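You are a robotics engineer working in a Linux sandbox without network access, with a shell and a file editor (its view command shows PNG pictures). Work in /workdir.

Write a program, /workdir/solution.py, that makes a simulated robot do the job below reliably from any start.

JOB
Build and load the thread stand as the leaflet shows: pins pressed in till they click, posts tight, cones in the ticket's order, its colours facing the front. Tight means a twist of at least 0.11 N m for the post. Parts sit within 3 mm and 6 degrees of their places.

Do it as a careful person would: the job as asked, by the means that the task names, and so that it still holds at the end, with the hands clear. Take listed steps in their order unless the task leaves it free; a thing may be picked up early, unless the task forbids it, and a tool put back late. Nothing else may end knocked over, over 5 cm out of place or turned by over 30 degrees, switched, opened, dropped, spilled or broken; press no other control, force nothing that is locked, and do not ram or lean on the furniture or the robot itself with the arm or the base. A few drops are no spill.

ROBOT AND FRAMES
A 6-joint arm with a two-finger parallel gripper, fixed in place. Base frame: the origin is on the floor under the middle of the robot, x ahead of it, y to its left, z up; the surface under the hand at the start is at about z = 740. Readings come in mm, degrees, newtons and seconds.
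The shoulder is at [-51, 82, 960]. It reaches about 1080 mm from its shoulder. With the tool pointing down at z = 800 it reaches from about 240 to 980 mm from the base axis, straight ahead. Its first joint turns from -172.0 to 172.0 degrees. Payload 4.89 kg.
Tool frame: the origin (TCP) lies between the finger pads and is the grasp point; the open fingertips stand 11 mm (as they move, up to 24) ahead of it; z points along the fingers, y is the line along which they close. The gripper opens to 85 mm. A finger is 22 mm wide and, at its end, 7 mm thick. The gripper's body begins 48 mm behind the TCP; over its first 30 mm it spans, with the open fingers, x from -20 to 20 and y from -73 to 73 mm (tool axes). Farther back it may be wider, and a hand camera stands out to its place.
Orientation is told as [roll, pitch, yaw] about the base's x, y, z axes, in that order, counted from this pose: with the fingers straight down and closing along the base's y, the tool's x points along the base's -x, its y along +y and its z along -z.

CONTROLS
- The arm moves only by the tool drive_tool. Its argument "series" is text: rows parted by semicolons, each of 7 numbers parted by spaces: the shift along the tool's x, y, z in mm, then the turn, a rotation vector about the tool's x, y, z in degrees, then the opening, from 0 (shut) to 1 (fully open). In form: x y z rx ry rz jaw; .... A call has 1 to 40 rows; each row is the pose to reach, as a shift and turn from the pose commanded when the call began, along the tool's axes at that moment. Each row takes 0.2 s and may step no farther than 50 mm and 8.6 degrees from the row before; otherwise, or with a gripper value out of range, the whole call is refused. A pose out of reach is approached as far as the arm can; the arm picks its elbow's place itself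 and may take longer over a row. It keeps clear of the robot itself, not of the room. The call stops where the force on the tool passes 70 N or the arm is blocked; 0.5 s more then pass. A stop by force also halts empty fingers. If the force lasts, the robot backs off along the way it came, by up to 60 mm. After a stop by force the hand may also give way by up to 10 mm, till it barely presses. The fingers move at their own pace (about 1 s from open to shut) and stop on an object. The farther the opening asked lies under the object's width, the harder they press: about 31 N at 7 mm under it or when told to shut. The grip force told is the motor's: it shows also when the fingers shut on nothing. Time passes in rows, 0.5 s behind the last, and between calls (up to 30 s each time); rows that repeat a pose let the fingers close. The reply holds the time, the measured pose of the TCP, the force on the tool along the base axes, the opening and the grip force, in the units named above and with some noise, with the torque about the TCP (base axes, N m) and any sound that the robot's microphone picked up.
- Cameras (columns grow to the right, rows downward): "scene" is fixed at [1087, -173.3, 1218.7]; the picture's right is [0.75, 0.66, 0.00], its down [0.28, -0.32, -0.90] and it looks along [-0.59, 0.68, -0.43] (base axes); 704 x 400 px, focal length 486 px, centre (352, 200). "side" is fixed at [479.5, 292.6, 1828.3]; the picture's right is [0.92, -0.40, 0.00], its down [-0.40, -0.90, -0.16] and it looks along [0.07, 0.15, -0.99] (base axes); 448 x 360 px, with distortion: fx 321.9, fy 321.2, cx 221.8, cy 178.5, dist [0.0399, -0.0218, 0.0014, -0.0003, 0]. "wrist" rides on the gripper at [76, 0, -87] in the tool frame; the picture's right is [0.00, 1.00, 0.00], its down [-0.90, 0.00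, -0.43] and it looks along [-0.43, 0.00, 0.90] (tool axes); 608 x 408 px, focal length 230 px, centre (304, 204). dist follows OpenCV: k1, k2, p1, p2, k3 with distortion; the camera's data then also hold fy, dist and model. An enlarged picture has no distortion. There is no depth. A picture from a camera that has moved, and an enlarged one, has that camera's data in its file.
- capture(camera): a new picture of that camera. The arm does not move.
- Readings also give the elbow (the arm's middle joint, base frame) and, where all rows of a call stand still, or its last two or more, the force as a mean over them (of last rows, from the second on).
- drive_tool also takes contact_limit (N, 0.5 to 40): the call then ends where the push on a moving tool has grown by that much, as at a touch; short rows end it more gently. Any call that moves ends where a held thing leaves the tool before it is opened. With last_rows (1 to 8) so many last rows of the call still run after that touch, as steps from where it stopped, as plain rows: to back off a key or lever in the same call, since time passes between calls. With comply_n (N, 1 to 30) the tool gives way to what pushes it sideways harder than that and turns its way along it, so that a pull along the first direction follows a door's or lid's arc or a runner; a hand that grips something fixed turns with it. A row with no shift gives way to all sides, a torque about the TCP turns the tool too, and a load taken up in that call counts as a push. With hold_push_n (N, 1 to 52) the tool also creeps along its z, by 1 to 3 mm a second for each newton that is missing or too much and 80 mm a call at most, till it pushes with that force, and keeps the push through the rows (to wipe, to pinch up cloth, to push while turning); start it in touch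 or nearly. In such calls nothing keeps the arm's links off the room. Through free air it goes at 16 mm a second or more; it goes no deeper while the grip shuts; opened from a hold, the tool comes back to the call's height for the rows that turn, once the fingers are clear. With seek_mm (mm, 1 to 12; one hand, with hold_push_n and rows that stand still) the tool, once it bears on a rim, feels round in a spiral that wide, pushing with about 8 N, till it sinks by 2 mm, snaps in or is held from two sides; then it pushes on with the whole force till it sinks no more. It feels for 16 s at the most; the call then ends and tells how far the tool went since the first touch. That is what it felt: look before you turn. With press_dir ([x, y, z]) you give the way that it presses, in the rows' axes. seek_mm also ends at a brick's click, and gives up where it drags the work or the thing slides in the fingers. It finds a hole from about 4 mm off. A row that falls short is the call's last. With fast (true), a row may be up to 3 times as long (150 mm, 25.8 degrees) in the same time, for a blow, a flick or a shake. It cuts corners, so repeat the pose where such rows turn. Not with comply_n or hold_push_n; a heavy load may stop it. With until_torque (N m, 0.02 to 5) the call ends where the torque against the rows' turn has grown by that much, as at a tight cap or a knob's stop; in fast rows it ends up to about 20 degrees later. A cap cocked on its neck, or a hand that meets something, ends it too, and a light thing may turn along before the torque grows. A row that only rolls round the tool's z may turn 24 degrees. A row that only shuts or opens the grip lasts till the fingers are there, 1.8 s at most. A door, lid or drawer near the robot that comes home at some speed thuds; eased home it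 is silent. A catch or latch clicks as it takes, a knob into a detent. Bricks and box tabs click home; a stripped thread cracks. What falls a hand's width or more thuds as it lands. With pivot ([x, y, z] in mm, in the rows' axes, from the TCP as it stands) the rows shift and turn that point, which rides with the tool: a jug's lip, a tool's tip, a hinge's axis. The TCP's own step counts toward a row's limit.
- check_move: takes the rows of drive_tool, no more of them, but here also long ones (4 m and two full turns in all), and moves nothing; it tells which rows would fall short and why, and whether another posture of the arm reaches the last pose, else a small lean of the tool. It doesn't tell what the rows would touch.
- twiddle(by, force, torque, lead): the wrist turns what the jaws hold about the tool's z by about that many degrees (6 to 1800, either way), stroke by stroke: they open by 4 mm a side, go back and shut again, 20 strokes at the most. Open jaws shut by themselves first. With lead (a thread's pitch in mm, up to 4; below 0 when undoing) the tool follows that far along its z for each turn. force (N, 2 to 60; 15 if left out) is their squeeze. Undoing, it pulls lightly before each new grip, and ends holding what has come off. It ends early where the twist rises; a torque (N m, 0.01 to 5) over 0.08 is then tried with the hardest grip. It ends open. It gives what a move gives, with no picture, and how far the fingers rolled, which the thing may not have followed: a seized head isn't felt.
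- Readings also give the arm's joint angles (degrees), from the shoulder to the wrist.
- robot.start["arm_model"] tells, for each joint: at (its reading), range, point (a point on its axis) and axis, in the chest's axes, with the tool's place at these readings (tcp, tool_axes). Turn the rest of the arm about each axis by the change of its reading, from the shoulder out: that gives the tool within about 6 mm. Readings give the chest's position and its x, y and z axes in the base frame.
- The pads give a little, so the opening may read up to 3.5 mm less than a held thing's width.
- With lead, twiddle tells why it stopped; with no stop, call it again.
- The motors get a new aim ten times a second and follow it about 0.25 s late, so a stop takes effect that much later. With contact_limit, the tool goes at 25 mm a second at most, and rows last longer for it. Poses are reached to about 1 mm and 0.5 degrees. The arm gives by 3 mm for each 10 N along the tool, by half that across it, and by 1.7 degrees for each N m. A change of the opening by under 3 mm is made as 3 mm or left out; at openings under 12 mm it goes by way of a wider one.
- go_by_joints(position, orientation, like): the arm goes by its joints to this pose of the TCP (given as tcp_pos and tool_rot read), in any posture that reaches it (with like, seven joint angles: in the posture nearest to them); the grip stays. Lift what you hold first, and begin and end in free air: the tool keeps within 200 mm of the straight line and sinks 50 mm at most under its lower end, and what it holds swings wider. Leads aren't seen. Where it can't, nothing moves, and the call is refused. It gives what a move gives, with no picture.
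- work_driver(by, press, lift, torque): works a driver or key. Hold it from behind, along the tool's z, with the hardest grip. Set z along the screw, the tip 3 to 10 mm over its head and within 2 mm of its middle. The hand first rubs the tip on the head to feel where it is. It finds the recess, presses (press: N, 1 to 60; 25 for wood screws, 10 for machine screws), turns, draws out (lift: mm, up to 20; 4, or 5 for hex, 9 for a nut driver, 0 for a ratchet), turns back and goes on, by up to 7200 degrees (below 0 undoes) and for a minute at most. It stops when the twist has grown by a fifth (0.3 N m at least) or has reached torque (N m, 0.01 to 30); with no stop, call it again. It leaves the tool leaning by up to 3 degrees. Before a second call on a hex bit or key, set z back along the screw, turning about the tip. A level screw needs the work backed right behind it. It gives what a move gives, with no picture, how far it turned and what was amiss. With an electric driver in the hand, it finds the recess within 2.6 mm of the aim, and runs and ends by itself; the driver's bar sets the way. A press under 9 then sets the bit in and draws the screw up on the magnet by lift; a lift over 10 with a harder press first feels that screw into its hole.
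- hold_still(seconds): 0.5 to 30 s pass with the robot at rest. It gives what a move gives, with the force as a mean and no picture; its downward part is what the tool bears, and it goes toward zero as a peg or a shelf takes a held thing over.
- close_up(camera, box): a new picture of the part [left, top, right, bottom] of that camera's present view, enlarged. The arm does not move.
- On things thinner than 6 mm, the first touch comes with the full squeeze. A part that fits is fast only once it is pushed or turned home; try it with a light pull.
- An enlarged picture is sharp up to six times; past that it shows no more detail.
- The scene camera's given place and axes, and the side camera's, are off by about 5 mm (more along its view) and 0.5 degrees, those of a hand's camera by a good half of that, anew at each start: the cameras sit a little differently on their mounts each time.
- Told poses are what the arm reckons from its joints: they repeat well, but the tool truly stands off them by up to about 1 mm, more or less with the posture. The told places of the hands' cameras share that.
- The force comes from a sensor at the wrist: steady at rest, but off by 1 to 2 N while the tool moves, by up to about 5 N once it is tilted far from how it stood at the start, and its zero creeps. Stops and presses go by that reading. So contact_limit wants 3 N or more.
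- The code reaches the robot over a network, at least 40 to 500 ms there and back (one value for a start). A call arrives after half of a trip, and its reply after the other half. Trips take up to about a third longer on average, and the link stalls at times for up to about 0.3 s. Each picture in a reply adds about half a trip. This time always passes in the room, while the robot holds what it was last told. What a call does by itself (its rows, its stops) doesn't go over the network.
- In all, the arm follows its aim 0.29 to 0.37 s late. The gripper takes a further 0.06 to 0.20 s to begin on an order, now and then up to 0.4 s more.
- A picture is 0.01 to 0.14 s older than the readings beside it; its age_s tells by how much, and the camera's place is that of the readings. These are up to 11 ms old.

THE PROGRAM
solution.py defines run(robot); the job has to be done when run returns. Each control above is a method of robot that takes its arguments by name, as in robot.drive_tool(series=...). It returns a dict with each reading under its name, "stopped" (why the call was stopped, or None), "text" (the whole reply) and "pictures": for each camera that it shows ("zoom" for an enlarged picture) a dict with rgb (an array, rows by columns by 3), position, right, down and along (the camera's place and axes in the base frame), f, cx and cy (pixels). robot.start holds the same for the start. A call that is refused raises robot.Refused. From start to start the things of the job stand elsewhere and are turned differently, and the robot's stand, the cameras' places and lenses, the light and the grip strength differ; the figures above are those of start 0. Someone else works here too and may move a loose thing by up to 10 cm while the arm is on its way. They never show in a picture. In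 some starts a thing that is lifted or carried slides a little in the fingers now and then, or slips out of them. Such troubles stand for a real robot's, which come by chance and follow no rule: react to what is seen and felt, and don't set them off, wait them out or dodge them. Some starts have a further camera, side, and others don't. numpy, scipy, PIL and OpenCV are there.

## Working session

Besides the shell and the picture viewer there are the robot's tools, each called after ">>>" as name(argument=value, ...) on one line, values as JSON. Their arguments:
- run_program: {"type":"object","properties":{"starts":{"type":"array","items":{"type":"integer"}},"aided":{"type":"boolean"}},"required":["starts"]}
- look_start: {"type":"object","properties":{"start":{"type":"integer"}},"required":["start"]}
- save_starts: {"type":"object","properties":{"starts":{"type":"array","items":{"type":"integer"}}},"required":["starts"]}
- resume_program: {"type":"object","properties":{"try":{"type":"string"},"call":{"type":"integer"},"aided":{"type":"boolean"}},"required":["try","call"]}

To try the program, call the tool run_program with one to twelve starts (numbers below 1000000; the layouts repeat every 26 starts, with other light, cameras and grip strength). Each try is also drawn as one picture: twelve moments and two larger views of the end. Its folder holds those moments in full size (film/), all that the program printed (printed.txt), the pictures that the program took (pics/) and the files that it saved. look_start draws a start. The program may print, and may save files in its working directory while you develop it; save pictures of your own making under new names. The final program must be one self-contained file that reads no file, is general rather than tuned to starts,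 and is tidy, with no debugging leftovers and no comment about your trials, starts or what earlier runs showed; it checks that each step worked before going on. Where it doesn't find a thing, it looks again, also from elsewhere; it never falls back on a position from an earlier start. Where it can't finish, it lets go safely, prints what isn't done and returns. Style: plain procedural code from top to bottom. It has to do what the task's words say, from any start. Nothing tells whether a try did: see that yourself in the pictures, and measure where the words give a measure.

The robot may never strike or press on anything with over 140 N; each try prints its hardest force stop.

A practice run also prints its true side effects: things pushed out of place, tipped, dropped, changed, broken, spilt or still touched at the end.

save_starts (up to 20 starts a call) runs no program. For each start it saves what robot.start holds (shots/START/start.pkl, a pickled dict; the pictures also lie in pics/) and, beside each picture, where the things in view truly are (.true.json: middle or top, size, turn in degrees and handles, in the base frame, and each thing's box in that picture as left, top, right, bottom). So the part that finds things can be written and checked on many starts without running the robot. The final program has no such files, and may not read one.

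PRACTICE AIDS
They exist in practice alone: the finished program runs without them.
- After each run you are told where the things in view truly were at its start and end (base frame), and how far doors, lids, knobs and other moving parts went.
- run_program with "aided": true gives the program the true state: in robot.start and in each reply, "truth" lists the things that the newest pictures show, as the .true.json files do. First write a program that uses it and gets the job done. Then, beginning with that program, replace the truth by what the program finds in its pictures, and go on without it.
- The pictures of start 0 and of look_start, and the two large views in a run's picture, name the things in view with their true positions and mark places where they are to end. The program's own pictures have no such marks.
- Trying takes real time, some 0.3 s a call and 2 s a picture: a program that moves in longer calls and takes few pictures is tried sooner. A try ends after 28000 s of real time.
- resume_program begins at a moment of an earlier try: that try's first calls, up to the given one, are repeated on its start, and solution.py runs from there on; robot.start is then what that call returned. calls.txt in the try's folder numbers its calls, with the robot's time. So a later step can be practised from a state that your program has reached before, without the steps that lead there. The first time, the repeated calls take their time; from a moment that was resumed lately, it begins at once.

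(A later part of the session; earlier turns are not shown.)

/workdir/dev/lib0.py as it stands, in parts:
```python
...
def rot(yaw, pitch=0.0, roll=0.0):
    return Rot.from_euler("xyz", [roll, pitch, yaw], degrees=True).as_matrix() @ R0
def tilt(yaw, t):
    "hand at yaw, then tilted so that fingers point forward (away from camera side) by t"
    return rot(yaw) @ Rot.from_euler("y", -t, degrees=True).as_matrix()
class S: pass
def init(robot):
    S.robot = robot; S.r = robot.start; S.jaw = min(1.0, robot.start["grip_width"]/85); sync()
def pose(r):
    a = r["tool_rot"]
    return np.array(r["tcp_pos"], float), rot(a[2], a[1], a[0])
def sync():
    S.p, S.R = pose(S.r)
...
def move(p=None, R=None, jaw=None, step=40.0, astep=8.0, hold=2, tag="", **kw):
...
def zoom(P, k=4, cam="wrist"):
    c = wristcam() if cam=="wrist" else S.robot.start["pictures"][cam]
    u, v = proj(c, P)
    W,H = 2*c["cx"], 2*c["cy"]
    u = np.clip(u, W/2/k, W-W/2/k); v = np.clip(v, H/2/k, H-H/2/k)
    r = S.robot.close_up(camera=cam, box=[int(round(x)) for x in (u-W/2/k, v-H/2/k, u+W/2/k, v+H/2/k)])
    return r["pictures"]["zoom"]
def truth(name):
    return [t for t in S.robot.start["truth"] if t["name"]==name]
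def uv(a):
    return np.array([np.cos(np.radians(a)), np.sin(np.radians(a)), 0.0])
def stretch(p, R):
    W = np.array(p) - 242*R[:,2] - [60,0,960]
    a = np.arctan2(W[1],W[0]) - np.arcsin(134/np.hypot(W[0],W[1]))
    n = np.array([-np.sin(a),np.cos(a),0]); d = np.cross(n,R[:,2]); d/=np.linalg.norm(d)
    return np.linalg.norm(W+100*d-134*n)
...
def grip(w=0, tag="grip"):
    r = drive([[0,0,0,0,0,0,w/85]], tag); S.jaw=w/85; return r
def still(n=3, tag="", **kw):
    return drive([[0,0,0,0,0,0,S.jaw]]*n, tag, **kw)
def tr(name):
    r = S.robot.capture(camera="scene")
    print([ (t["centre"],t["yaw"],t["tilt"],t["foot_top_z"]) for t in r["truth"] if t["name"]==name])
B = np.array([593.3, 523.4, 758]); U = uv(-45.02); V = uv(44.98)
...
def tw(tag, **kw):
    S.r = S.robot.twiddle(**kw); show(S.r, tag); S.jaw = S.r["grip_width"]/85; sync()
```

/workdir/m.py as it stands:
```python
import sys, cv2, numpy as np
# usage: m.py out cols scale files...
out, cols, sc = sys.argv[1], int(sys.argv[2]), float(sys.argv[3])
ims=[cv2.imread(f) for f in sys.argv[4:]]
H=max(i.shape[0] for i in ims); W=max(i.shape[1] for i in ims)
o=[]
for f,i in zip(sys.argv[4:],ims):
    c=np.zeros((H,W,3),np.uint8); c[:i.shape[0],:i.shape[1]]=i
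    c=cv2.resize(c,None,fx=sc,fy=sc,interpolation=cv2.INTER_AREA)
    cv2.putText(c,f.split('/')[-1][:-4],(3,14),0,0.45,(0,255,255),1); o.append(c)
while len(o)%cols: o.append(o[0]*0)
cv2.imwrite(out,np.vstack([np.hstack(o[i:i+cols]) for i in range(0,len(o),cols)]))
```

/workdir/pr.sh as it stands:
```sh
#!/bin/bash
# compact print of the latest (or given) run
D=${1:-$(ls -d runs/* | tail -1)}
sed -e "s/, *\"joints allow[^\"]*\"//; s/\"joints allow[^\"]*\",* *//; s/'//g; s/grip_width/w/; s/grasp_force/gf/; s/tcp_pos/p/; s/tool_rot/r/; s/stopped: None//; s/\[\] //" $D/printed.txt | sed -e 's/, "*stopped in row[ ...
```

```bash
cd /workdir && head -50 $(ls -d runs/* | tail -1)/printed.txt | cut -d'[' -f1-3
```

```text
big [ 0.1 -0.4 -0.6] [ 0.14  0.14 -0.2 ] 
still [-0.1 -0.3 -0.6] [ 0.07  0.07 -0.2 ] 
still [-0.1 -0.3 -0.6] [ 0.07  0.07 -0.2 ] 
x 0.3 [-0.4 -0.3 -0.6] [ 0.07  0.07 -0.2 ] 
x 0.3 [-0.7 -0.3 -0.6] [ 0.07  0.07 -0.2 ] 
x 0.3 [ 0.1 -0.5 -0.3] [ 0.07  0.07 -0.2 ] 
x -0.3 [ 0.4 -0.5 -0.3] [ 0.07  0.07 -0.2 ] 
x -0.3 [ 0.7 -0.5 -0.3] [ 0.07  0.07 -0.2 ] 
x 1.0 [-0.3 -0.5 -0.3] [ 0.07  0.07 -0.2 ] 
x 1.0 [ 0.1 -0.7 -0.2] [ 0.07  0.07 -0.2 ] 
x -1.0 [-0.4 -0.4 -0.2] [ 0.07  0.07 -0.2 ] 
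x -1.0 [ 0.6 -0.4 -0.3] [ 0.14  0.14 -0.2 ] 
x 3.0 [ 0.2 -0.7 -0.4] [ 0.14  0.14 -0.2 ] 
x -3.0 [ 0.2 -0.3 -0.4] [ 0.07  0.07 -0.2 ] 
x 10.0 [ 0.1 -0.2 -0.3] [ 0.14  0.14 -0.2 ] 
x -10.0 [-0.1 -0.1  0.2] [ 0.07  0.07 -0.2 ] 
z 0.3 [ 0.  -0.1 -0.2] [ 0.14  0.14 -0.2 ] 
z 0.3 [ 0.  -0.1 -0.5] [ 0.07  0.07 -0.2 ] 
z 1.0 [ 0.1 -0.1  0. ] [ 0.07  0.07 -0.2 ] 
z -1.0 [ 0.2 -0.4 -0.1] [ 0.14  0.14 -0.2 ] 
z -5.0 [ 0.3 -0.4 -0.3] [ 0.14  0.14 -0.2 ] 
z -5.0 [ 0.1 -0.2 -0.2] [ 0.14  0.14 -0.2 ] 
z -5.0 [ 0.2 -0.2 -0.2] [ 0.07  0.07 -0.2 ] 
z -20.0 [ 0.2 -0.4  0.1] [ 0.07  0.07 -0.2 ] 
z 20.0 [-0.2 -0.3  0.3] [ 0.07  0.07 -0.2 ] 
rx 0.2 [-0.2 -0.4  0.2] [-0.13  0.07 -0.2 ] 
rx 0.2 [-0.2 -0.3  0.2] [-0.26  0.14 -0.2 ] 
rx 0.2 [-0.3 -0.5  0.2] [-0.18 -0.28 -0.2 ] 
rx 0.2 [-0.2 -0.5  0.3] [-0.02  0.07 -0.2 ] 
rx -0.4 [-0.3 -0.4  0.2] [ 0.02 -0.28 -0.2 ] 
rx -0.4 [-0.3 -0.3  0.2] [ 0.14  0.14 -0.2 ] 
rx 1.0 [-0.3 -0.5  0.2] [-0.22  0.07 -0.2 ] 
rx -1.0 [-0.3 -0.3  0.3] [ 0.14  0.14 -0.2 ] 
rx 3.0 [-0.4 -0.8  0.2] [ 0.04 -0.07 -0.16] 
rx -3.0 [-0.3 -0.3  0.2] [ 0.14  0.14 -0.2 ] 
rz 0.2 [-0.3 -0.3  0.3] [0.14 0.14 0.1 ] 
rz 0.2 [-0.3 -0.3  0.3] [ 0.14  0.14 -0.1 ] 
rz 0.2 [-0.3 -0.3  0.3] [ 0.14  0.14 -0.3 ] 
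rz 0.2 [-0.2 -0.3  0.3] [ 0.14  0.14 -0.  ] 
rz -0.4 [-0.2 -0.3  0.3] [ 0.14  0.14 -0.1 ] 
rz -0.4 [-0.2 -0.3  0.3] [ 0.14  0.14 -0.2 ] 
rz 1.0 [-0.2 -0.3  0.3] [ 0.14  0.14 -0.1 ] 
rz -1.0 [-0.2 -0.3  0.3] [ 0.14  0.14 -0.1 ] 
rz 3.0 [-0.2 -0.2  0.3] [0.13 0.15 0.  ] 
rz -3.0 [-0.2 -0.2  0.3] [0.14 0.14 0.1 ] 
y 100.0 [ 0.  -0.8 -0.2] [0.14 0.14 0.1 ] 
y -100.0 [ 0.4 -0.9  0. ] [0.14 0.14 0.1 ] 
y 100.0 [ 0.2 -0.3 -0.2] [0.14 0.14 0.1 ] 
y -100.0 [ 0.1 -0.5 -0.1] [0.14 0.14 0.1 ] 
cl [ 0.3 -0.6  0.5] [0.14 0.14 0.1 ] 
```

```bash
cd /workdir && cat >> dev/lib0.py <<'EOF'
B[2] = 760
def lean_for(P, z):
    yaw = np.degrees(np.arctan2(P[1],P[0]-60))-8
    for t in range(0,30,2):
        if stretch([P[0],P[1],z], tilt(yaw,t))<808: break
    return yaw, t
def go(p=None, R=None, jaw=None, tag="", fine=False, **kw):
    r = move(p, R, jaw, tag=tag, **kw)
    if not r["stopped"] and not kw.get("hold_push_n"):
        m, M = pose(r); want = S.p.copy()
        if np.linalg.norm(m-S.p) > 1.0 and np.linalg.norm(r["force"])<4:
            S.p = m; r = move(want, tag=tag and tag+" fix")
    return r
def rel(w):
    grip(w, "open"); sync()
EOF
cat > dev/e6.py <<'EOF'
def xy(P, z): return np.array([P[0],P[1],z])
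def run(robot):
    init(robot)
    pins = [np.array(t["centre"]) for t in truth("spool pin")]
    for pin, s in zip(pins[::-1], (93, 31, -31, -93)):
        go(xy(pin,880), rot(26), jaw=.4)
        go(xy(pin,812)); grip(0)
        go(xy(pin,900), step=20)
        H = B+U*s
        go(xy(H,900), rot(45)); go(xy(H,822))
        go(xy(H,800), step=2, contact_limit=8, tag="touch")
        still(12, "push", hold_push_n=26)
        rel(34); go(xy(H,880))
    tr("spool pin")
    posts = [np.array(t["centre"]) for t in truth("post")][::-1]
    for post, s in zip(posts, (148,-148)):
        yaw, t = lean_for(post, 945)
        go(S.p*[1,1,0]+[0,0,965]); go(xy(post,945), tilt(yaw,t), jaw=.5); go(xy(post,888)); grip(0)
        go(xy(post,930), step=10); H = B+U*s
        go(xy(H,935), tilt(45,t)); go(xy(H,920))
        go(xy(H,900), step=1, contact_limit=4, tag="touch")
        if t:
            rel(42); go(xy(H,909), rot(45)); 
        for i in range(4):
            tw("tw", by=1800, lead=1.25, torque=0.2)
            if S.r["stopped"]: break
        go(jaw=.5); go(xy(H,965)); go(R=rot(45))
    tr("post")
    seats = [np.array(t["centre"]) for t in truth("cone seat")]
    for seat, s, y in zip(seats, (93,31,-31,-93), (90,90,0,0)):
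        go(S.p*[1,1,0]+[0,0,965]); go(xy(seat,965), rot(45), jaw=.55); go(xy(seat,769)); grip(0); zoom(S.p-[0,0,25], 4)
        go(xy(seat,965)); H = B+U*s
        go(xy(H,965), rot(y)); go(xy(H,852)); zoom(S.p-[0,0,25], 4); zoom(S.p-[0,0,25], 5, "scene")
        go(xy(H,780), step=4, contact_limit=4, tag="touch")
        zoom(S.p+[0,0,45], 3, "scene")
        rel(36); go(xy(H,965))
    tr("cone seat")
    cones = [np.array(t["centre"]) for t in truth("embroidery cone")]
    for cone, s, y in zip(cones, (-93,-31,31,93), (0,0,90,90)):
        go(S.p*[1,1,0]+[0,0,965]); yaw, t = lean_for(cone, 900); print(yaw,t)
        go(xy(cone,900)-uv(yaw)*10, tilt(yaw,t), jaw=.7); go(xy(cone,860)); go(xy(cone,812)); grip(25); zoom(S.p-[0,0,45], 3)
        go(xy(cone,900)); H = B+U*s
        go(xy(B-V*100+U*250,940), tilt(y,t)); go(xy(H-V*100,940)); go(xy(H,940)); go(xy(H,896)); zoom(S.p-[0,0,45], 3); zoom(S.p-[0,0,25], 4, "scene")
        go(xy(H,825), step=4, contact_limit=4, tag="touch")
        zoom(S.p+[0,0,25], 3, "scene")
        rel(50); go(xy(H,965))
    tr("embroidery cone")
    rail = truth("guide rail")[0]; P = np.array(rail["centre"])
    go(xy(P,965), rot(rail["yaw"]), jaw=.45); go(xy(P,766)); grip(0); zoom(S.p, 1.2)
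    go(xy(P,965)); go(xy(B,965), rot(-45.02)); robot.capture(camera="wrist"); go(xy(B,955)); zoom(B+U*148+[0,0,165], 6); zoom(B+[0,0,160], 3, "scene")
    go(xy(B,925), step=2, contact_limit=4, tag="touch")
    rel(40); go(xy(B,1000)); tr("guide rail"); zoom(B+[0,0,100], 2.5, "scene")
EOF
cat dev/lib0.py dev/e6.py > solution.py
```

```text
(no output)
```

>>> run_program(starts=[0], aided=true)

```text
start 0: the program ran to its end; ended at 645 s after 241 calls; force stops 0; side effects: none; picture: runs/009_start0/film.png
truly, at the start (base frame, mm): cone seat middle [364.0, 647.0, 751.0], turned -101.0 degrees; embroidery cone middle [834.0, 222.0, 783.0], turned 48.0 degrees; cone seat middle [190.0, 746.0, 751.0], turned -74.0 degrees; embroidery cone middle [825.0, 421.0, 783.0], turned -34.0 degrees; cone seat middle [436.0, 476.0, 751.0], turned 117.0 degrees; embroidery cone middle [713.0, 293.0, 783.0], turned -99.0 degrees; cone seat middle [310.0, 705.0, 751.0], turned 165.0 degrees; embroidery cone middle [893.0, 315.0, 783.0], turned -93.0 degrees; guide rail middle [706.0, 602.0, 746.0], turned -52.0 degrees; colour ticket middle [527.0, 311.0, 772.0], turned -66.0 degrees; spool pin middle [337.0, 861.0, 788.0], turned -64.0 degrees; spool pin middle [359.0, 816.0, 788.0], turned -64.0 degrees; spool pin middle [381.0, 771.0, 788.0], turned -64.0 degrees; spool pin middle [402.0, 726.0, 788.0], turned -64.0 degrees; post middle [398.0, 874.0, 826.0], turned -64.0 degrees; post middle [450.0, 766.0, 826.0], turned -64.0 degrees
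truly, at the end (base frame, mm): cone seat middle [672.0, 449.0, 771.0], turned -53.0 degrees; embroidery cone middle [535.0, 576.0, 808.0], turned 14.0 degrees; cone seat middle [626.0, 491.0, 771.0], turned -27.0 degrees; embroidery cone middle [561.0, 532.0, 826.0], turned -84.0 degrees; cone seat middle [581.0, 534.0, 771.0], turned 74.0 degrees; embroidery cone middle [610.0, 514.0, 825.0], turned 6.0 degrees; cone seat middle [536.0, 576.0, 771.0], turned 125.0 degrees; embroidery cone middle [671.0, 449.0, 808.0], turned -3.0 degrees; guide rail middle [593.0, 524.0, 931.0], turned -45.0 degrees; colour ticket middle [527.0, 311.0, 772.0], turned -66.0 degrees; spool pin middle [535.0, 576.0, 783.0], turned -43.0 degrees; spool pin middle [581.0, 534.0, 783.0], turned -43.0 degrees; spool pin middle [626.0, 492.0, 783.0], turned -43.0 degrees; spool pin middle [672.0, 450.0, 783.0], turned -43.0 degrees; post middle [495.0, 613.0, 843.0], turned -75.0 degrees; post middle [712.0, 412.0, 843.0], turned 124.0 degrees
0.1, 0.4, 0.2], 'torque': [-0.09, -0.03, 0.03], 'grip_width': 38.4, 'grasp_force': 31.6, 'stopped': None} [] ['mean force: [-0.05, 0.31, 0.21]', "joints allow a turn about the tool's z of: [170.0, -170.0]"]
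touch {'clock': 617.5, 'tcp_pos': [659.2, 457.2, 889.6], 'tool_rot': [0.2, 0.3, 89.8], 'force': [0.6, 0.1, 0.3], 'torque': [0.01, 0.03, 0.02], 'grip_width': 38.4, 'grasp_force': 30.4, 'stopped': "stopped in row 4: the force on the tool changed by as much as was asked; the commanded pose now lies on the row's line, as far along as the tool got"} [] ["joints allow a turn about the tool's z of: [230.0, -110.0]", "stopped in row 4: the force on the tool changed by as much as was asked; the commanded pose now lies on the row's line, as far along as the tool got"]
open {'clock': 619.3, 'tcp_pos': [659.2, 457.2, 889.6], 'tool_rot': [0.2, 0.3, 89.8], 'force': [0.4, 0.0, -0.1], 'torque': [0.0, 0.05, 0.02], 'grip_width': 50.0, 'grasp_force': 0.0, 'stopped': None} [] ['mean force: [0.33, 0.0, -0.09]', "joints allow a turn about the tool's z of: [230.0, -110.0]"]
[([535.0, 576.0, 808.0], 14.0, 0, [765.0, 850.0]), ([561.0, 531.0, 826.0], -84.0, 34, [777.0, 874.0]), ([610.0, 514.0, 825.0], 6.0, 47, [772.0, 878.0]), ([671.0, 449.0, 808.0], -3.0, 0, [765.0, 850.0])]
grip {'clock': 631.2, 'tcp_pos': [706.4, 602.3, 765.7], 'tool_rot': [0.1, -0.1, -52.1], 'force': [0.3, 0.5, 0.3], 'torque': [-0.06, 0.02, 0.02], 'grip_width': 22.0, 'grasp_force': 31.1, 'stopped': None} [] ['mean force: [0.11, 0.49, 0.24]', "joints allow a turn about the tool's z of: [90.0, -260.0]"]
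touch {'clock': 641.5, 'tcp_pos': [593.6, 523.2, 950.9], 'tool_rot': [0.0, 0.0, -45.1], 'force': [-0.3, 0.3, 0.2], 'torque': [-0.12, -0.1, 0.01], 'grip_width': 22.0, 'grasp_force': 30.8, 'stopped': "stopped in row 5: the force on the tool changed by as much as was asked; the commanded pose now lies on the row's line, as far along as the tool got"} [] ["joints allow a turn about the tool's z of: [90.0, -250.0]", "stopped in row 5: the force on the tool changed by as much as was asked; the commanded pose now lies on the row's line, as far along as the tool got"]
open {'clock': 643.0, 'tcp_pos': [593.6, 523.2, 950.9], 'tool_rot': [0.0, 0.0, -45.1], 'force': [-0.1, 0.6, -0.2], 'torque': [-0.09, -0.02, 0.02], 'grip_width': 40.1, 'grasp_force': 0.0, 'stopped': None} [] ['mean force: [-0.25, 0.35, -0.18]', "joints allow a turn about the tool's z of: [90.0, -250.0]"]
[([593.0, 524.0, 931.0], -45.0, 0, [925.0, 937.0])]
```

```bash
cd /workdir && ./pr.sh | sed -e 's/stopped: "stopped in row \([0-9]*\): the force on the tool changed.*/ CL\1/; s/torque: \[[^]]*\], //' | grep -v '^open'; cd $(ls -d runs/* | tail -1)/pics;  F=$(ls *zoom.png); python3 /workdir/m.py /workdir/pics/a.png 4 0.55 $(echo $F | cut -d' ' -f1-4,13-20,29-36)
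```

```text
grip {clock: 6.3, p: [402.2, 725.4, 811.9], r: [0.0, 0.1, 26.0], force: [0.0, 0.1, 0.1], w: 12.0, gf: 30.0, } [mean force: [0.16, 0.16, 0.06]]
touch {clock: 16.1, p: [659.6, 457.0, 810.7], r: [0.1, 0.0, 44.8], force: [0.1, 0.3, -0.1], w: 12.0, gf: 30.3,  CL10
push {clock: 19.3, p: [659.5, 457.3, 805.4], r: [0.0, -0.2, 44.8], force: [-4.2, -1.6, 25.8], w: 12.0, gf: 30.1, } [mean force: [-3.5, -1.14, 20.9], heard: snap]
grip {clock: 33.0, p: [381.2, 771.0, 812.3], r: [-0.2, 0.4, 26.1], force: [0.5, 0.0, 0.9], w: 12.0, gf: 31.1, } [mean force: [0.51, 0.04, 0.84]]
touch {clock: 44.1, p: [616.0, 501.4, 810.7], r: [0.0, -0.2, 45.2], force: [0.9, 0.4, -0.5], w: 12.0, gf: 30.7,  CL10
push {clock: 47.3, p: [616.4, 501.8, 806.0], r: [0.0, -0.1, 45.3], force: [-1.4, 0.2, 26.9], w: 12.0, gf: 30.8, } [mean force: [-1.2, 0.17, 21.27], heard: snap]
grip {clock: 61.0, p: [359.3, 815.9, 812.8], r: [-0.1, 0.5, 25.9], force: [0.2, 0.0, 0.9], w: 12.0, gf: 31.0, } [mean force: [0.11, 0.08, 0.74]]
touch {clock: 71.7, p: [572.0, 545.2, 813.0], r: [-0.1, 0.3, 44.7], force: [0.3, 0.3, -2.2], w: 12.0, gf: 30.9,  CL8
push {clock: 74.9, p: [572.1, 545.5, 806.6], r: [-0.2, -0.1, 44.7], force: [-4.5, -2.9, 26.9], w: 12.0, gf: 30.9, } [mean force: [-3.34, -2.18, 19.93], heard: snap]
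grip {clock: 88.3, p: [336.6, 860.7, 812.2], r: [0.2, 0.3, 26.0], force: [0.1, 0.0, 0.9], w: 12.0, gf: 30.8, } [mean force: [0.14, -0.15, 0.91]]
touch {clock: 99.5, p: [527.7, 588.7, 811.2], r: [0.0, 0.4, 45.2], force: [0.5, 0.3, 0.1], w: 12.0, gf: 30.9,  CL10
push {clock: 102.7, p: [527.7, 588.8, 805.7], r: [-0.2, 0.2, 45.2], force: [-2.0, -5.7, 26.5], w: 12.0, gf: 30.3, } [mean force: [-1.42, -4.96, 21.17], heard: snap]
[([528.0, 589.0, 783.0], -45.0, 0, [748.0, 817.0]), ([572.0, 545.0, 783.0], -46.0, 0, [748.0, 817.0]), ([616.0, 501.0, 783.0], -45.0, 0, [748.0, 817.0]), ([660.0, 458.0, 783.0], -46.0, 0, [748.0, 817.0])]
grip {clock: 117.3, p: [450.1, 766.8, 888.1], r: [0.6, 0.0, 55.0], force: [-0.1, 0.3, 0.7], w: 21.7, gf: 30.7, } [mean force: [-0.13, 0.04, 0.67]]
touch {clock: 128.7, p: [697.8, 419.0, 914.4], r: [0.3, -0.2, 44.9], force: [0.4, 0.2, 0.5], w: 21.7, gf: 30.4,  CL10
tw {clock: 193.7, p: [698.5, 418.6, 911.3], r: [-0.1, 0.3, -124.9], force: [0.1, 0.2, -0.1], w: 32.5, gf: 0.1, } [mean force: [-0.04, -0.14, -0.06], fingers rolled: 1070.0, strokes: 7]
tw {clock: 241.6, p: [698.4, 418.6, 910.1], r: [0.6, 0.7, -67.0], force: [0.0, 0.4, 0.0], w: 32.5, gf: 0.1, stopped: the twist at the wrist rose to the torque asked for} [mean force: [-0.05, 0.45, 0.29], fingers rolled: 484.0, strokes: 5, stopped: the twist at the wrist rose to the torque asked for]
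grip {clock: 259.7, p: [398.8, 874.1, 888.3], r: [-0.3, -12.1, 61.1], force: [0.1, 0.5, 0.4], w: 21.7, gf: 30.9, } [mean force: [0.15, 0.35, 0.23]]
touch {clock: 270.8, p: [489.5, 628.2, 909.5], r: [-0.1, -12.1, 45.3], force: [3.2, 1.2, 0.5], w: 21.7, gf: 31.1,  CL13
tw {clock: 338.7, p: [488.7, 628.1, 906.5], r: [0.9, -0.6, -104.6], force: [0.5, -0.2, 0.3], w: 31.9, gf: 0.0, } [mean force: [0.54, -0.25, 0.27], fingers rolled: 1050.0, strokes: 7]
tw {clock: 391.2, p: [488.6, 627.7, 906.4], r: [-1.0, -0.4, 38.4], force: [0.1, -0.3, -0.2], w: 31.9, gf: 0.1, stopped: the twist at the wrist rose to the torque asked for} [mean force: [0.34, -0.25, 0.0], fingers rolled: 381.0, strokes: 6, stopped: the twist at the wrist rose to the torque asked for]
[([489.0, 628.0, 843.0], -77.0, 0, [760.0, 925.0]), ([699.0, 419.0, 843.0], 121.0, 0, [760.0, 925.0])]
grip {clock: 403.9, p: [364.2, 646.5, 768.8], r: [0.0, 0.0, 45.2], force: [0.3, 0.0, 0.9], w: 24.3, gf: 31.2, } [mean force: [0.17, -0.05, 0.46]]
touch {clock: 416.4, p: [659.3, 457.9, 788.7], r: [0.0, 0.1, 89.8], force: [-0.2, -0.1, 0.7], w: 24.3, gf: 31.1,  CL18
grip {clock: 432.8, p: [190.7, 746.3, 769.6], r: [0.1, -0.4, 45.4], force: [0.0, -0.6, 0.2], w: 24.9, gf: 30.5, } [mean force: [0.09, -0.62, 0.16]]
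touch {clock: 447.6, p: [615.8, 502.0, 789.4], r: [-0.1, 0.1, 90.0], force: [0.6, -0.2, 1.3], w: 24.9, gf: 30.9,  CL19
grip {clock: 459.5, p: [435.7, 475.1, 769.2], r: [0.1, 0.1, 45.4], force: [0.4, 0.8, 0.4], w: 24.9, gf: 31.0, } [mean force: [0.33, 0.62, 0.26]]
touch {clock: 471.5, p: [571.1, 545.3, 789.3], r: [0.0, -0.2, 0.1], force: [-0.1, -0.2, 0.0], w: 24.9, gf: 31.5,  CL19
grip {clock: 486.5, p: [309.8, 705.3, 769.6], r: [0.3, -0.1, 45.0], force: [0.1, 0.2, 0.0], w: 24.9, gf: 30.9, } [mean force: [0.21, 0.13, -0.12]]
touch {clock: 500.1, p: [527.9, 589.3, 789.1], r: [0.3, 0.1, 0.3], force: [0.2, 0.5, 0.6], w: 24.9, gf: 30.3,  CL18
[([659.0, 458.0, 771.0], -56.0, 0, [760.0, 782.0]), ([616.0, 501.0, 771.0], -29.0, 0, [760.0, 782.0]), ([572.0, 545.0, 771.0], 72.0, 0, [760.0, 782.0]), ([527.0, 590.0, 771.0], 120.0, 0, [760.0, 782.0])]
8.004040485881607 0
grip {clock: 517.5, p: [834.5, 221.7, 811.7], r: [-0.2, -0.1, 7.7], force: [0.1, -0.1, 0.6], w: 38.4, gf: 30.6, } [mean force: [0.03, 0.05, 0.56]]
touch {clock: 533.4, p: [528.2, 589.0, 888.8], r: [-0.2, 0.1, -0.2], force: [0.7, 0.5, 1.0], w: 38.4, gf: 31.2,  CL4
20.82516727624062 0
grip {clock: 546.3, p: [825.3, 420.6, 812.9], r: [0.1, 0.0, 20.6], force: [-0.1, 0.2, 0.5], w: 38.0, gf: 31.3, } [mean force: [0.04, 0.13, 0.5]]
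touch {clock: 559.2, p: [570.5, 545.3, 889.9], r: [0.1, -0.1, 0.0], force: [-0.2, 0.3, 0.5], w: 38.0, gf: 30.8,  CL4
16.16569346913548 0
grip {clock: 573.2, p: [712.6, 292.8, 811.7], r: [-0.2, -0.2, 16.1], force: [-0.2, 0.2, 0.4], w: 38.4, gf: 30.8, } [mean force: [-0.01, 0.34, 0.23]]
touch {clock: 586.9, p: [614.9, 501.3, 888.7], r: [-0.2, -0.1, 90.1], force: [0.1, 0.5, 0.0], w: 38.4, gf: 30.9,  CL4
12.714174844348715 0
grip {clock: 601.4, p: [893.5, 314.7, 812.4], r: [-0.1, 0.4, 12.9], force: [-0.1, 0.4, 0.2], w: 38.4, gf: 31.6, } [mean force: [-0.05, 0.31, 0.21]]
touch {clock: 617.5, p: [659.2, 457.2, 889.6], r: [0.2, 0.3, 89.8], force: [0.6, 0.1, 0.3], w: 38.4, gf: 30.4,  CL4
[([535.0, 576.0, 808.0], 14.0, 0, [765.0, 850.0]), ([561.0, 531.0, 826.0], -84.0, 34, [777.0, 874.0]), ([610.0, 514.0, 825.0], 6.0, 47, [772.0, 878.0]), ([671.0, 449.0, 808.0], -3.0, 0, [765.0, 850.0])]
grip {clock: 631.2, p: [706.4, 602.3, 765.7], r: [0.1, -0.1, -52.1], force: [0.3, 0.5, 0.3], w: 22.0, gf: 31.1, } [mean force: [0.11, 0.49, 0.24]]
touch {clock: 641.5, p: [593.6, 523.2, 950.9], r: [0.0, 0.0, -45.1], force: [-0.3, 0.3, 0.2], w: 22.0, gf: 30.8,  CL5
[([593.0, 524.0, 931.0], -45.0, 0, [925.0, 937.0])]
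```

View /workdir/pics/a.png

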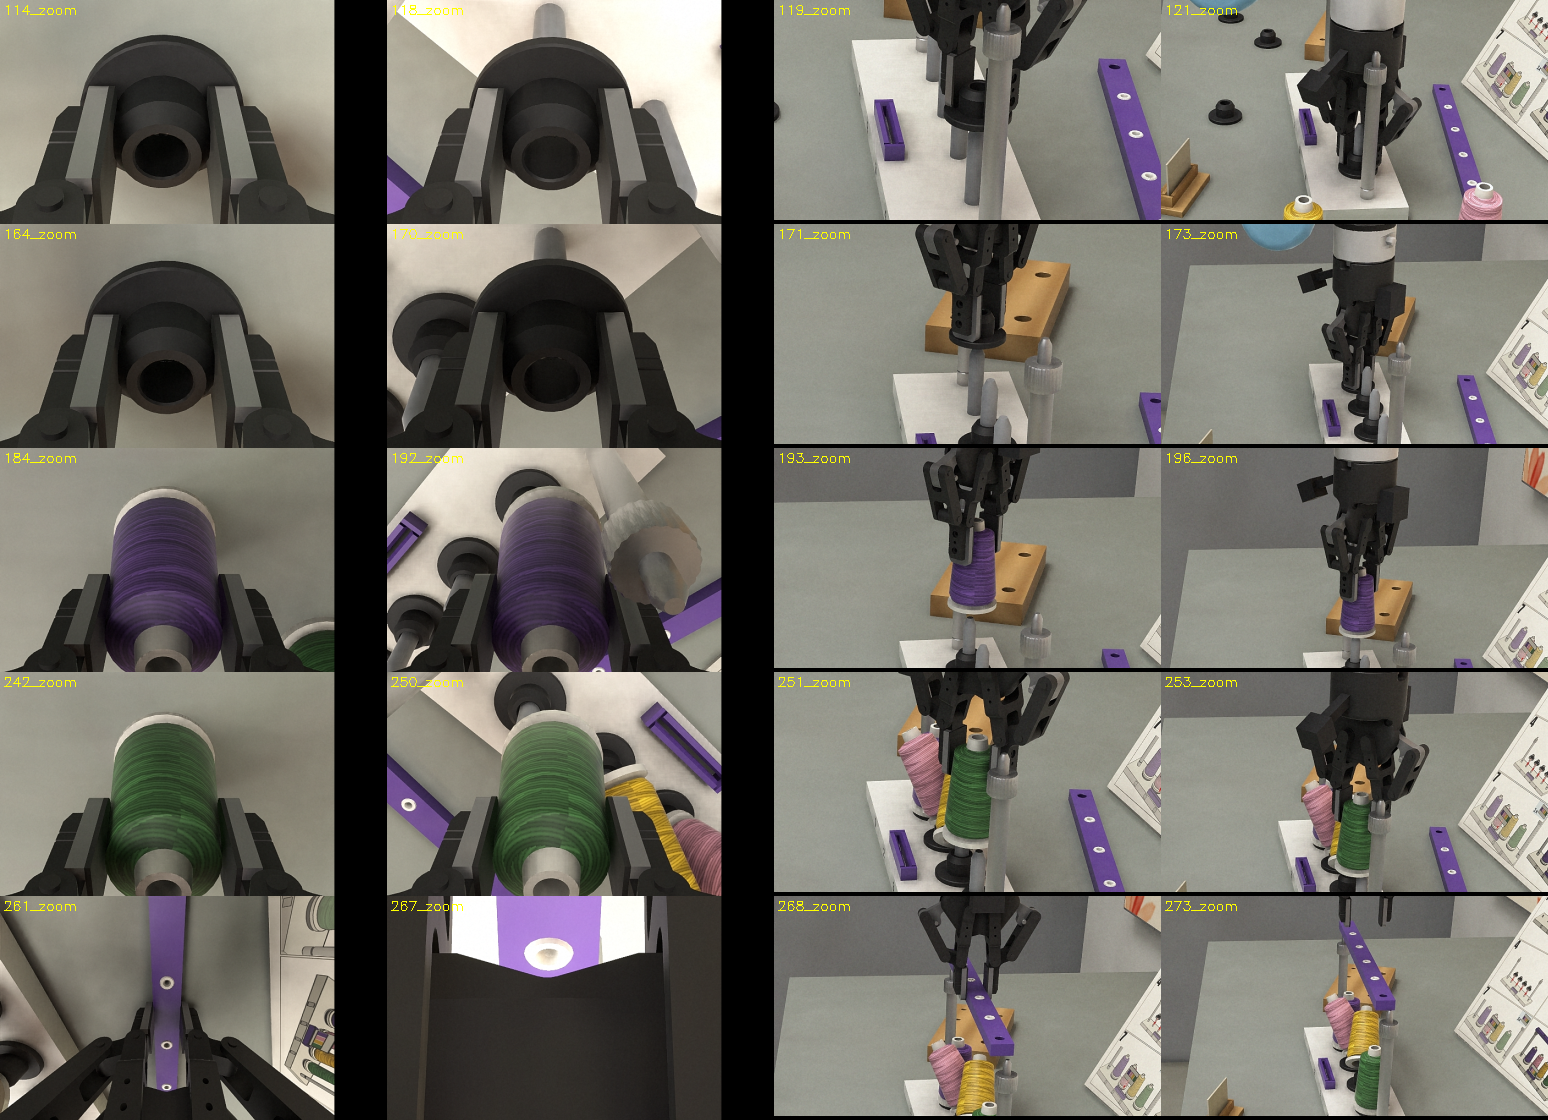

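```bash
cd /workdir && awk '$2>505 && $2<545' runs/009_start0/calls.txt | tr '\n' ';'; cd runs/009_start0/pics; python3 /workdir/m.py /workdir/pics/a.png 3 0.7 $(ls *zoom.png | tail -16 | head -12)
```

```text
147 505.6 s drive_tool;148 505.8 s capture;149 507.4 s drive_tool;150 511.0 s drive_tool;151 512.5 s drive_tool;152 514.1 s drive_tool;153 515.8 s drive_tool;154 517.5 s drive_tool;155 517.7 s close_up;156 519.6 s drive_tool;157 521.7 s drive_tool;158 523.1 s drive_tool;159 526.2 s drive_tool;160 527.7 s drive_tool;161 529.5 s drive_tool;162 531.2 s drive_tool;163 531.4 s close_up;164 531.7 s close_up;165 533.4 s drive_tool;166 533.6 s close_up;167 535.1 s drive_tool;168 536.8 s drive_tool;169 538.3 s drive_tool;170 541.3 s drive_tool;171 543.0 s drive_tool;172 544.6 s drive_tool;
```

View /workdir/pics/a.png

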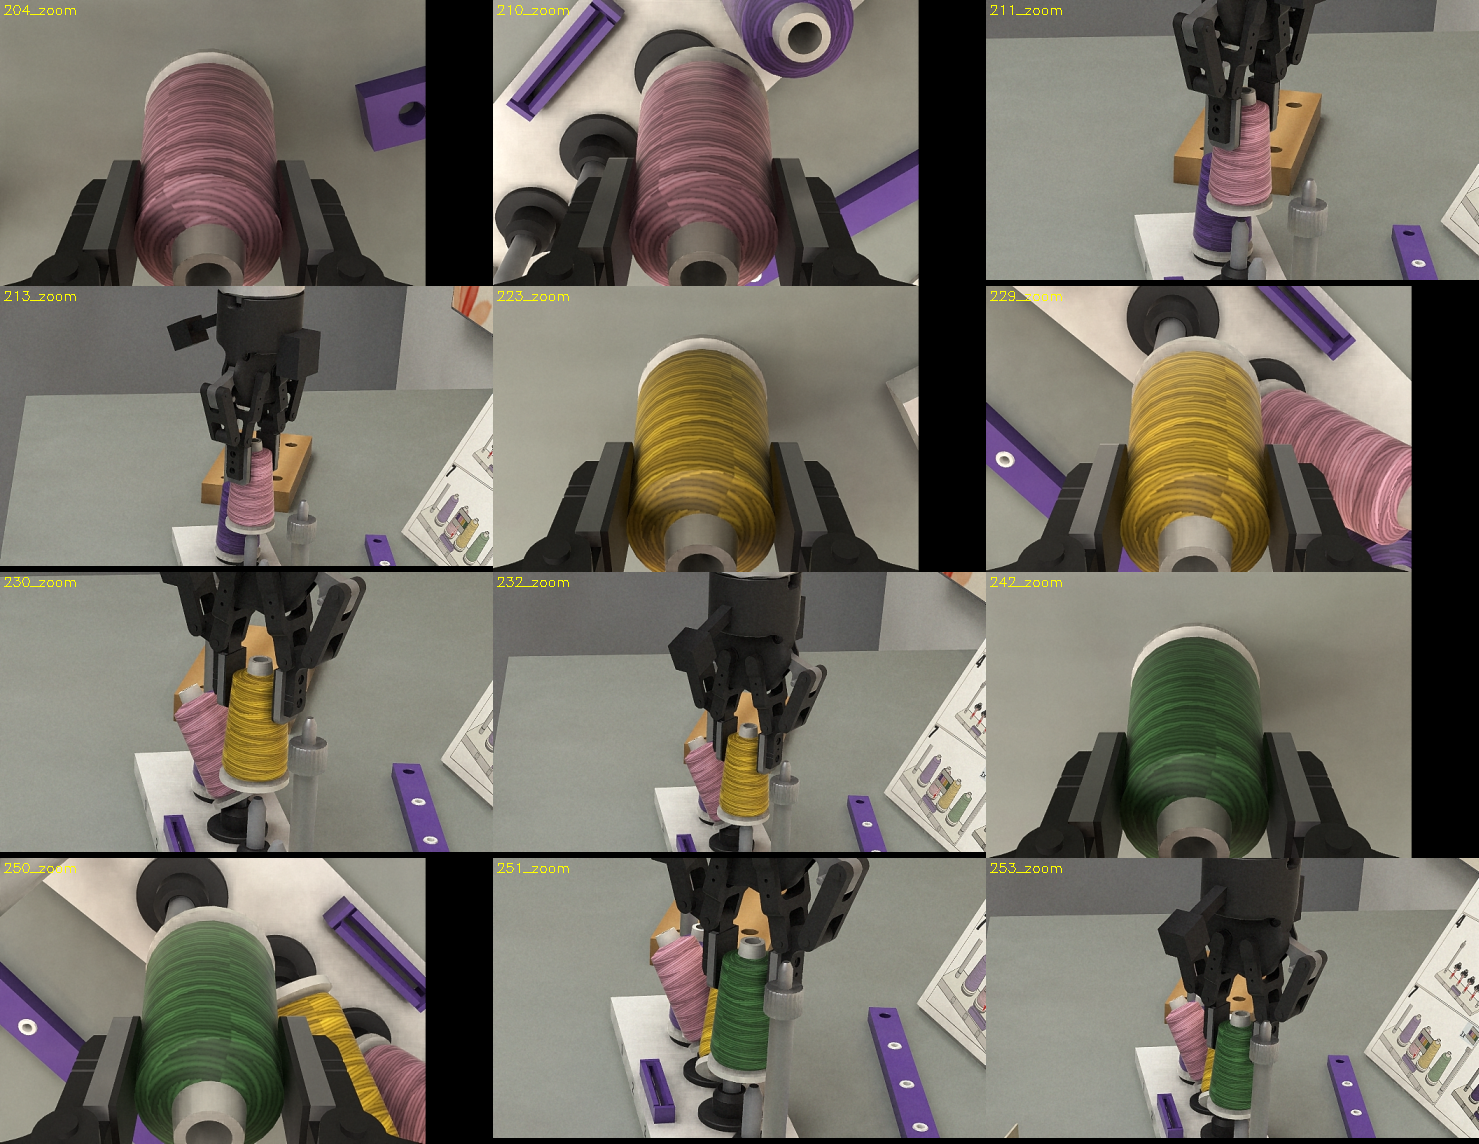

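```bash
cd /workdir && cat > dev/e7.py <<'EOF'
def xy(P, z): return np.array([P[0],P[1],z])
def run(robot):
    init(robot); S.jaw=25/85
    H = B-U*93
    go(xy(H,896)); still(3,"start")
    for z in (892,890,888,886,884,880,870):
        r = go(xy(H,z), tag="z%d"%z, step=1)
        if r["force"][2]>15: break
    tr("embroidery cone")
    r = go(xy(H,830), step=2, contact_limit=10, tag="down")
    tr("embroidery cone")
    go(xy(H,1030)); go([700,300,1030], rot(-45))
    go(R=tilt(-45,80))
    r = robot.capture(camera="scene"); S.robot.start["pictures"]["scene"]=r["pictures"]["scene"]
    zoom(S.p+S.R[:,2]*70, 5, "scene")
EOF
cat dev/lib0.py dev/e7.py > solution.py; sed -i 's/c = wristcam() if cam=="wrist" else S.robot.start\["pictures"\]\[cam\]/c = wristcam() if cam=="wrist" else S.robot.start["pictures"][cam]/' solution.py
```

```text
(no output)
```

>>> resume_program(try="009_start0", call=162, aided=true)

```text
start 0: the program ran to its end; ended at 560 s after 17 calls; force stops 0; side effects: wk stand cone1 is still touched; picture: runs/010_start0/film.png
truly, at the start (base frame, mm): cone seat middle [364.0, 647.0, 751.0], turned -101.0 degrees; embroidery cone middle [834.0, 222.0, 783.0], turned 48.0 degrees; cone seat middle [190.0, 746.0, 751.0], turned -74.0 degrees; embroidery cone middle [825.0, 421.0, 783.0], turned -34.0 degrees; cone seat middle [436.0, 476.0, 751.0], turned 117.0 degrees; embroidery cone middle [713.0, 293.0, 783.0], turned -99.0 degrees; cone seat middle [310.0, 705.0, 751.0], turned 165.0 degrees; embroidery cone middle [893.0, 315.0, 783.0], turned -93.0 degrees; guide rail middle [706.0, 602.0, 746.0], turned -52.0 degrees; colour ticket middle [527.0, 311.0, 772.0], turned -66.0 degrees; spool pin middle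 [337.0, 861.0, 788.0], turned -64.0 degrees; spool pin middle [359.0, 816.0, 788.0], turned -64.0 degrees; spool pin middle [381.0, 771.0, 788.0], turned -64.0 degrees; spool pin middle [402.0, 726.0, 788.0], turned -64.0 degrees; post middle [398.0, 874.0, 826.0], turned -64.0 degrees; post middle [450.0, 766.0, 826.0], turned -64.0 degrees
truly, at the end (base frame, mm): cone seat middle [672.0, 449.0, 771.0], turned -53.0 degrees; embroidery cone middle [718.0, 281.0, 1022.0], turned 43.0 degrees; cone seat middle [627.0, 491.0, 771.0], turned -26.0 degrees; embroidery cone middle [825.0, 421.0, 783.0], turned -34.0 degrees; cone seat middle [582.0, 534.0, 771.0], turned 74.0 degrees; embroidery cone middle [713.0, 293.0, 783.0], turned -99.0 degrees; cone seat middle [536.0, 576.0, 771.0], turned 121.0 degrees; embroidery cone middle [893.0, 315.0, 783.0], turned -93.0 degrees; guide rail middle [706.0, 602.0, 746.0], turned -52.0 degrees; colour ticket middle [527.0, 311.0, 772.0], turned -66.0 degrees; spool pin middle [537.0, 577.0, 784.0], turned -43.0 degrees; spool pin middle [581.0, 534.0, 783.0], turned -43.0 degrees; spool pin middle [626.0, 492.0, 783.0], turned -43.0 degrees; spool pin middle [672.0, 449.0, 783.0], turned -44.0 degrees; post middle [495.0, 613.0, 843.0], turned -75.0 degrees; post middle [712.0, 412.0, 843.0], turned 124.0 degrees
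ock': 537.8, 'tcp_pos': [528.0, 588.8, 890.4], 'tool_rot': [-0.2, 0.2, -0.2], 'force': [-0.2, 0.1, -0.7], 'torque': [-0.02, -0.04, 0.02], 'grip_width': 38.4, 'grasp_force': 30.7, 'stopped': None} [] ['mean force: [-0.22, 0.09, -0.54]', "joints allow a turn about the tool's z of: [130.0, -210.0]"]
z888 {'clock': 539.5, 'tcp_pos': [528.1, 589.0, 888.8], 'tool_rot': [-0.2, 0.1, -0.2], 'force': [0.0, -0.1, 1.6], 'torque': [0.0, -0.06, 0.03], 'grip_width': 38.4, 'grasp_force': 30.2, 'stopped': None} [] ['mean force: [-0.02, -0.03, 1.32]', "joints allow a turn about the tool's z of: [130.0, -210.0]"]
z886 {'clock': 541.1, 'tcp_pos': [527.8, 589.5, 888.7], 'tool_rot': [-0.4, 0.0, -0.2], 'force': [0.2, -0.7, 6.1], 'torque': [-0.13, -0.04, 0.04], 'grip_width': 38.4, 'grasp_force': 30.8, 'stopped': None} [] ['mean force: [0.15, -0.64, 5.83]', "joints allow a turn about the tool's z of: [130.0, -210.0]"]
z884 {'clock': 542.8, 'tcp_pos': [527.8, 589.2, 888.6], 'tool_rot': [-0.4, 0.0, -0.2], 'force': [-0.4, -0.3, 9.8], 'torque': [-0.19, 0.03, 0.02], 'grip_width': 38.4, 'grasp_force': 30.6, 'stopped': None} [] ['mean force: [-0.23, -0.29, 9.62]', "joints allow a turn about the tool's z of: [130.0, -210.0]"]
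z880 {'clock': 544.9, 'tcp_pos': [527.6, 589.5, 888.4], 'tool_rot': [-0.4, 0.0, -0.3], 'force': [-1.6, -0.1, 15.6], 'torque': [-0.3, 0.05, 0.0], 'grip_width': 38.4, 'grasp_force': 31.2, 'stopped': None} [] ['mean force: [-1.52, -0.26, 15.58]', "joints allow a turn about the tool's z of: [130.0, -210.0]"]
[([527.0, 589.0, 859.0], 40.0, 3, [815.0, 903.0]), ([825.0, 421.0, 783.0], -34.0, 0, [740.0, 825.0]), ([713.0, 293.0, 783.0], -99.0, 0, [740.0, 825.0]), ([893.0, 315.0, 783.0], -93.0, 0, [740.0, 825.0])]
down {'clock': 549.2, 'tcp_pos': [525.9, 587.8, 855.9], 'tool_rot': [-0.7, 0.5, -0.4], 'force': [-1.7, -1.9, -0.5], 'torque': [-0.13, 0.15, -0.02], 'grip_width': 38.4, 'grasp_force': 31.1, 'stopped': "stopped in row 16: the force on the tool changed by as much as was asked; the commanded pose now lies on the row's line, as far along as the tool got"} [] ["joints allow a turn about the tool's z of: [130.0, -210.0]", "stopped in row 16: the force on the tool changed by as much as was asked; the commanded pose now lies on the row's line, as far along as the tool got"]
[([528.0, 587.0, 828.0], 40.0, 24, [776.0, 880.0]), ([825.0, 421.0, 783.0], -34.0, 0, [740.0, 825.0]), ([713.0, 293.0, 783.0], -99.0, 0, [740.0, 825.0]), ([893.0, 315.0, 783.0], -93.0, 0, [740.0, 825.0])]
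```

```bash
cd /workdir && ./pr.sh | sed -e 's/stopped: "stopped in row \([0-9]*\): the force on the tool changed.*/ CL\1/' ; cd $(ls -d runs/* | tail -1)/pics; cp $(ls *zoom.png | tail -1) /workdir/pics/a.png
```

```text
start {clock: 534.1, p: [528.2, 589.1, 895.9], r: [-0.2, 0.2, -0.2], force: [0.7, -0.1, -0.5], torque: [0.01, 0.09, 0.03], w: 38.4, gf: 30.6, } [mean force: [0.44, 0.02, -0.56]]
z892 {clock: 536.2, p: [528.1, 588.9, 891.3], r: [-0.2, 0.2, -0.2], force: [-0.1, 0.1, -0.7], torque: [-0.02, -0.02, 0.03], w: 38.4, gf: 30.3, } [mean force: [-0.04, -0.03, -0.57]]
z890 {clock: 537.8, p: [528.0, 588.8, 890.4], r: [-0.2, 0.2, -0.2], force: [-0.2, 0.1, -0.7], torque: [-0.02, -0.04, 0.02], w: 38.4, gf: 30.7, } [mean force: [-0.22, 0.09, -0.54]]
z888 {clock: 539.5, p: [528.1, 589.0, 888.8], r: [-0.2, 0.1, -0.2], force: [0.0, -0.1, 1.6], torque: [0.0, -0.06, 0.03], w: 38.4, gf: 30.2, } [mean force: [-0.02, -0.03, 1.32]]
z886 {clock: 541.1, p: [527.8, 589.5, 888.7], r: [-0.4, 0.0, -0.2], force: [0.2, -0.7, 6.1], torque: [-0.13, -0.04, 0.04], w: 38.4, gf: 30.8, } [mean force: [0.15, -0.64, 5.83]]
z884 {clock: 542.8, p: [527.8, 589.2, 888.6], r: [-0.4, 0.0, -0.2], force: [-0.4, -0.3, 9.8], torque: [-0.19, 0.03, 0.02], w: 38.4, gf: 30.6, } [mean force: [-0.23, -0.29, 9.62]]
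z880 {clock: 544.9, p: [527.6, 589.5, 888.4], r: [-0.4, 0.0, -0.3], force: [-1.6, -0.1, 15.6], torque: [-0.3, 0.05, 0.0], w: 38.4, gf: 31.2, } [mean force: [-1.52, -0.26, 15.58]]
[([527.0, 589.0, 859.0], 40.0, 3, [815.0, 903.0]), ([825.0, 421.0, 783.0], -34.0, 0, [740.0, 825.0]), ([713.0, 293.0, 783.0], -99.0, 0, [740.0, 825.0]), ([893.0, 315.0, 783.0], -93.0, 0, [740.0, 825.0])]
down {clock: 549.2, p: [525.9, 587.8, 855.9], r: [-0.7, 0.5, -0.4], force: [-1.7, -1.9, -0.5], torque: [-0.13, 0.15, -0.02], w: 38.4, gf: 31.1,  CL16
[([528.0, 587.0, 828.0], 40.0, 24, [776.0, 880.0]), ([825.0, 421.0, 783.0], -34.0, 0, [740.0, 825.0]), ([713.0, 293.0, 783.0], -99.0, 0, [740.0, 825.0]), ([893.0, 315.0, 783.0], -93.0, 0, [740.0, 825.0])]
```

View /workdir/pics/a.png

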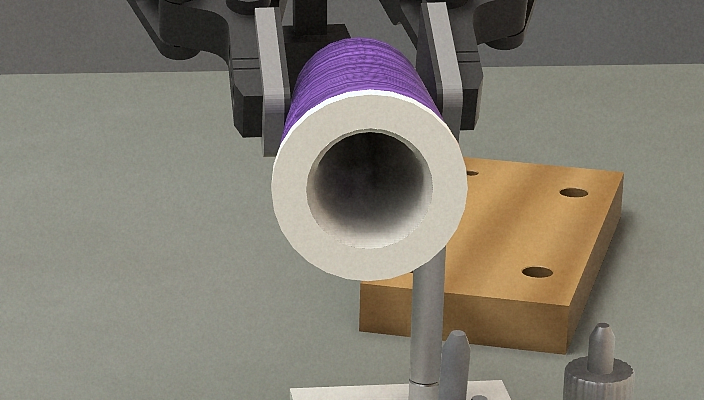

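```bash
cd /workdir && cat > dev/e8.py <<'EOF'
def xy(P, z): return np.array([P[0],P[1],z])
def run(robot):
    init(robot)
    az = np.degrees(np.arctan2(S.p[1], S.p[0]-60))
    go(xy(S.p,1090)); go(xy(uv(az)*640+[60,0,0],1090), rot(az), jaw=1); robot.capture(camera="wrist")
    rail = np.array(truth("guide rail")[0]["centre"]); Bc = rail - uv(45)*115
    for u,v in ((-380,-170),(-380,0),(0,0),(0,-170),(330,-170),(330,0)):
        p = xy(Bc+uv(-45)*u+uv(45)*(v+76),1060)
        while stretch(p, rot(45))>800: p[:2] -= 10*(p[:2]-[60,0])/np.linalg.norm(p[:2]-[60,0])
        go(p, rot(45)); robot.capture(camera="wrist")
    pickle.dump(robot.start["truth"], open("truth.pkl","wb"))
EOF
cat dev/lib0.py dev/e8.py > solution.py
```

```text
(no output)
```

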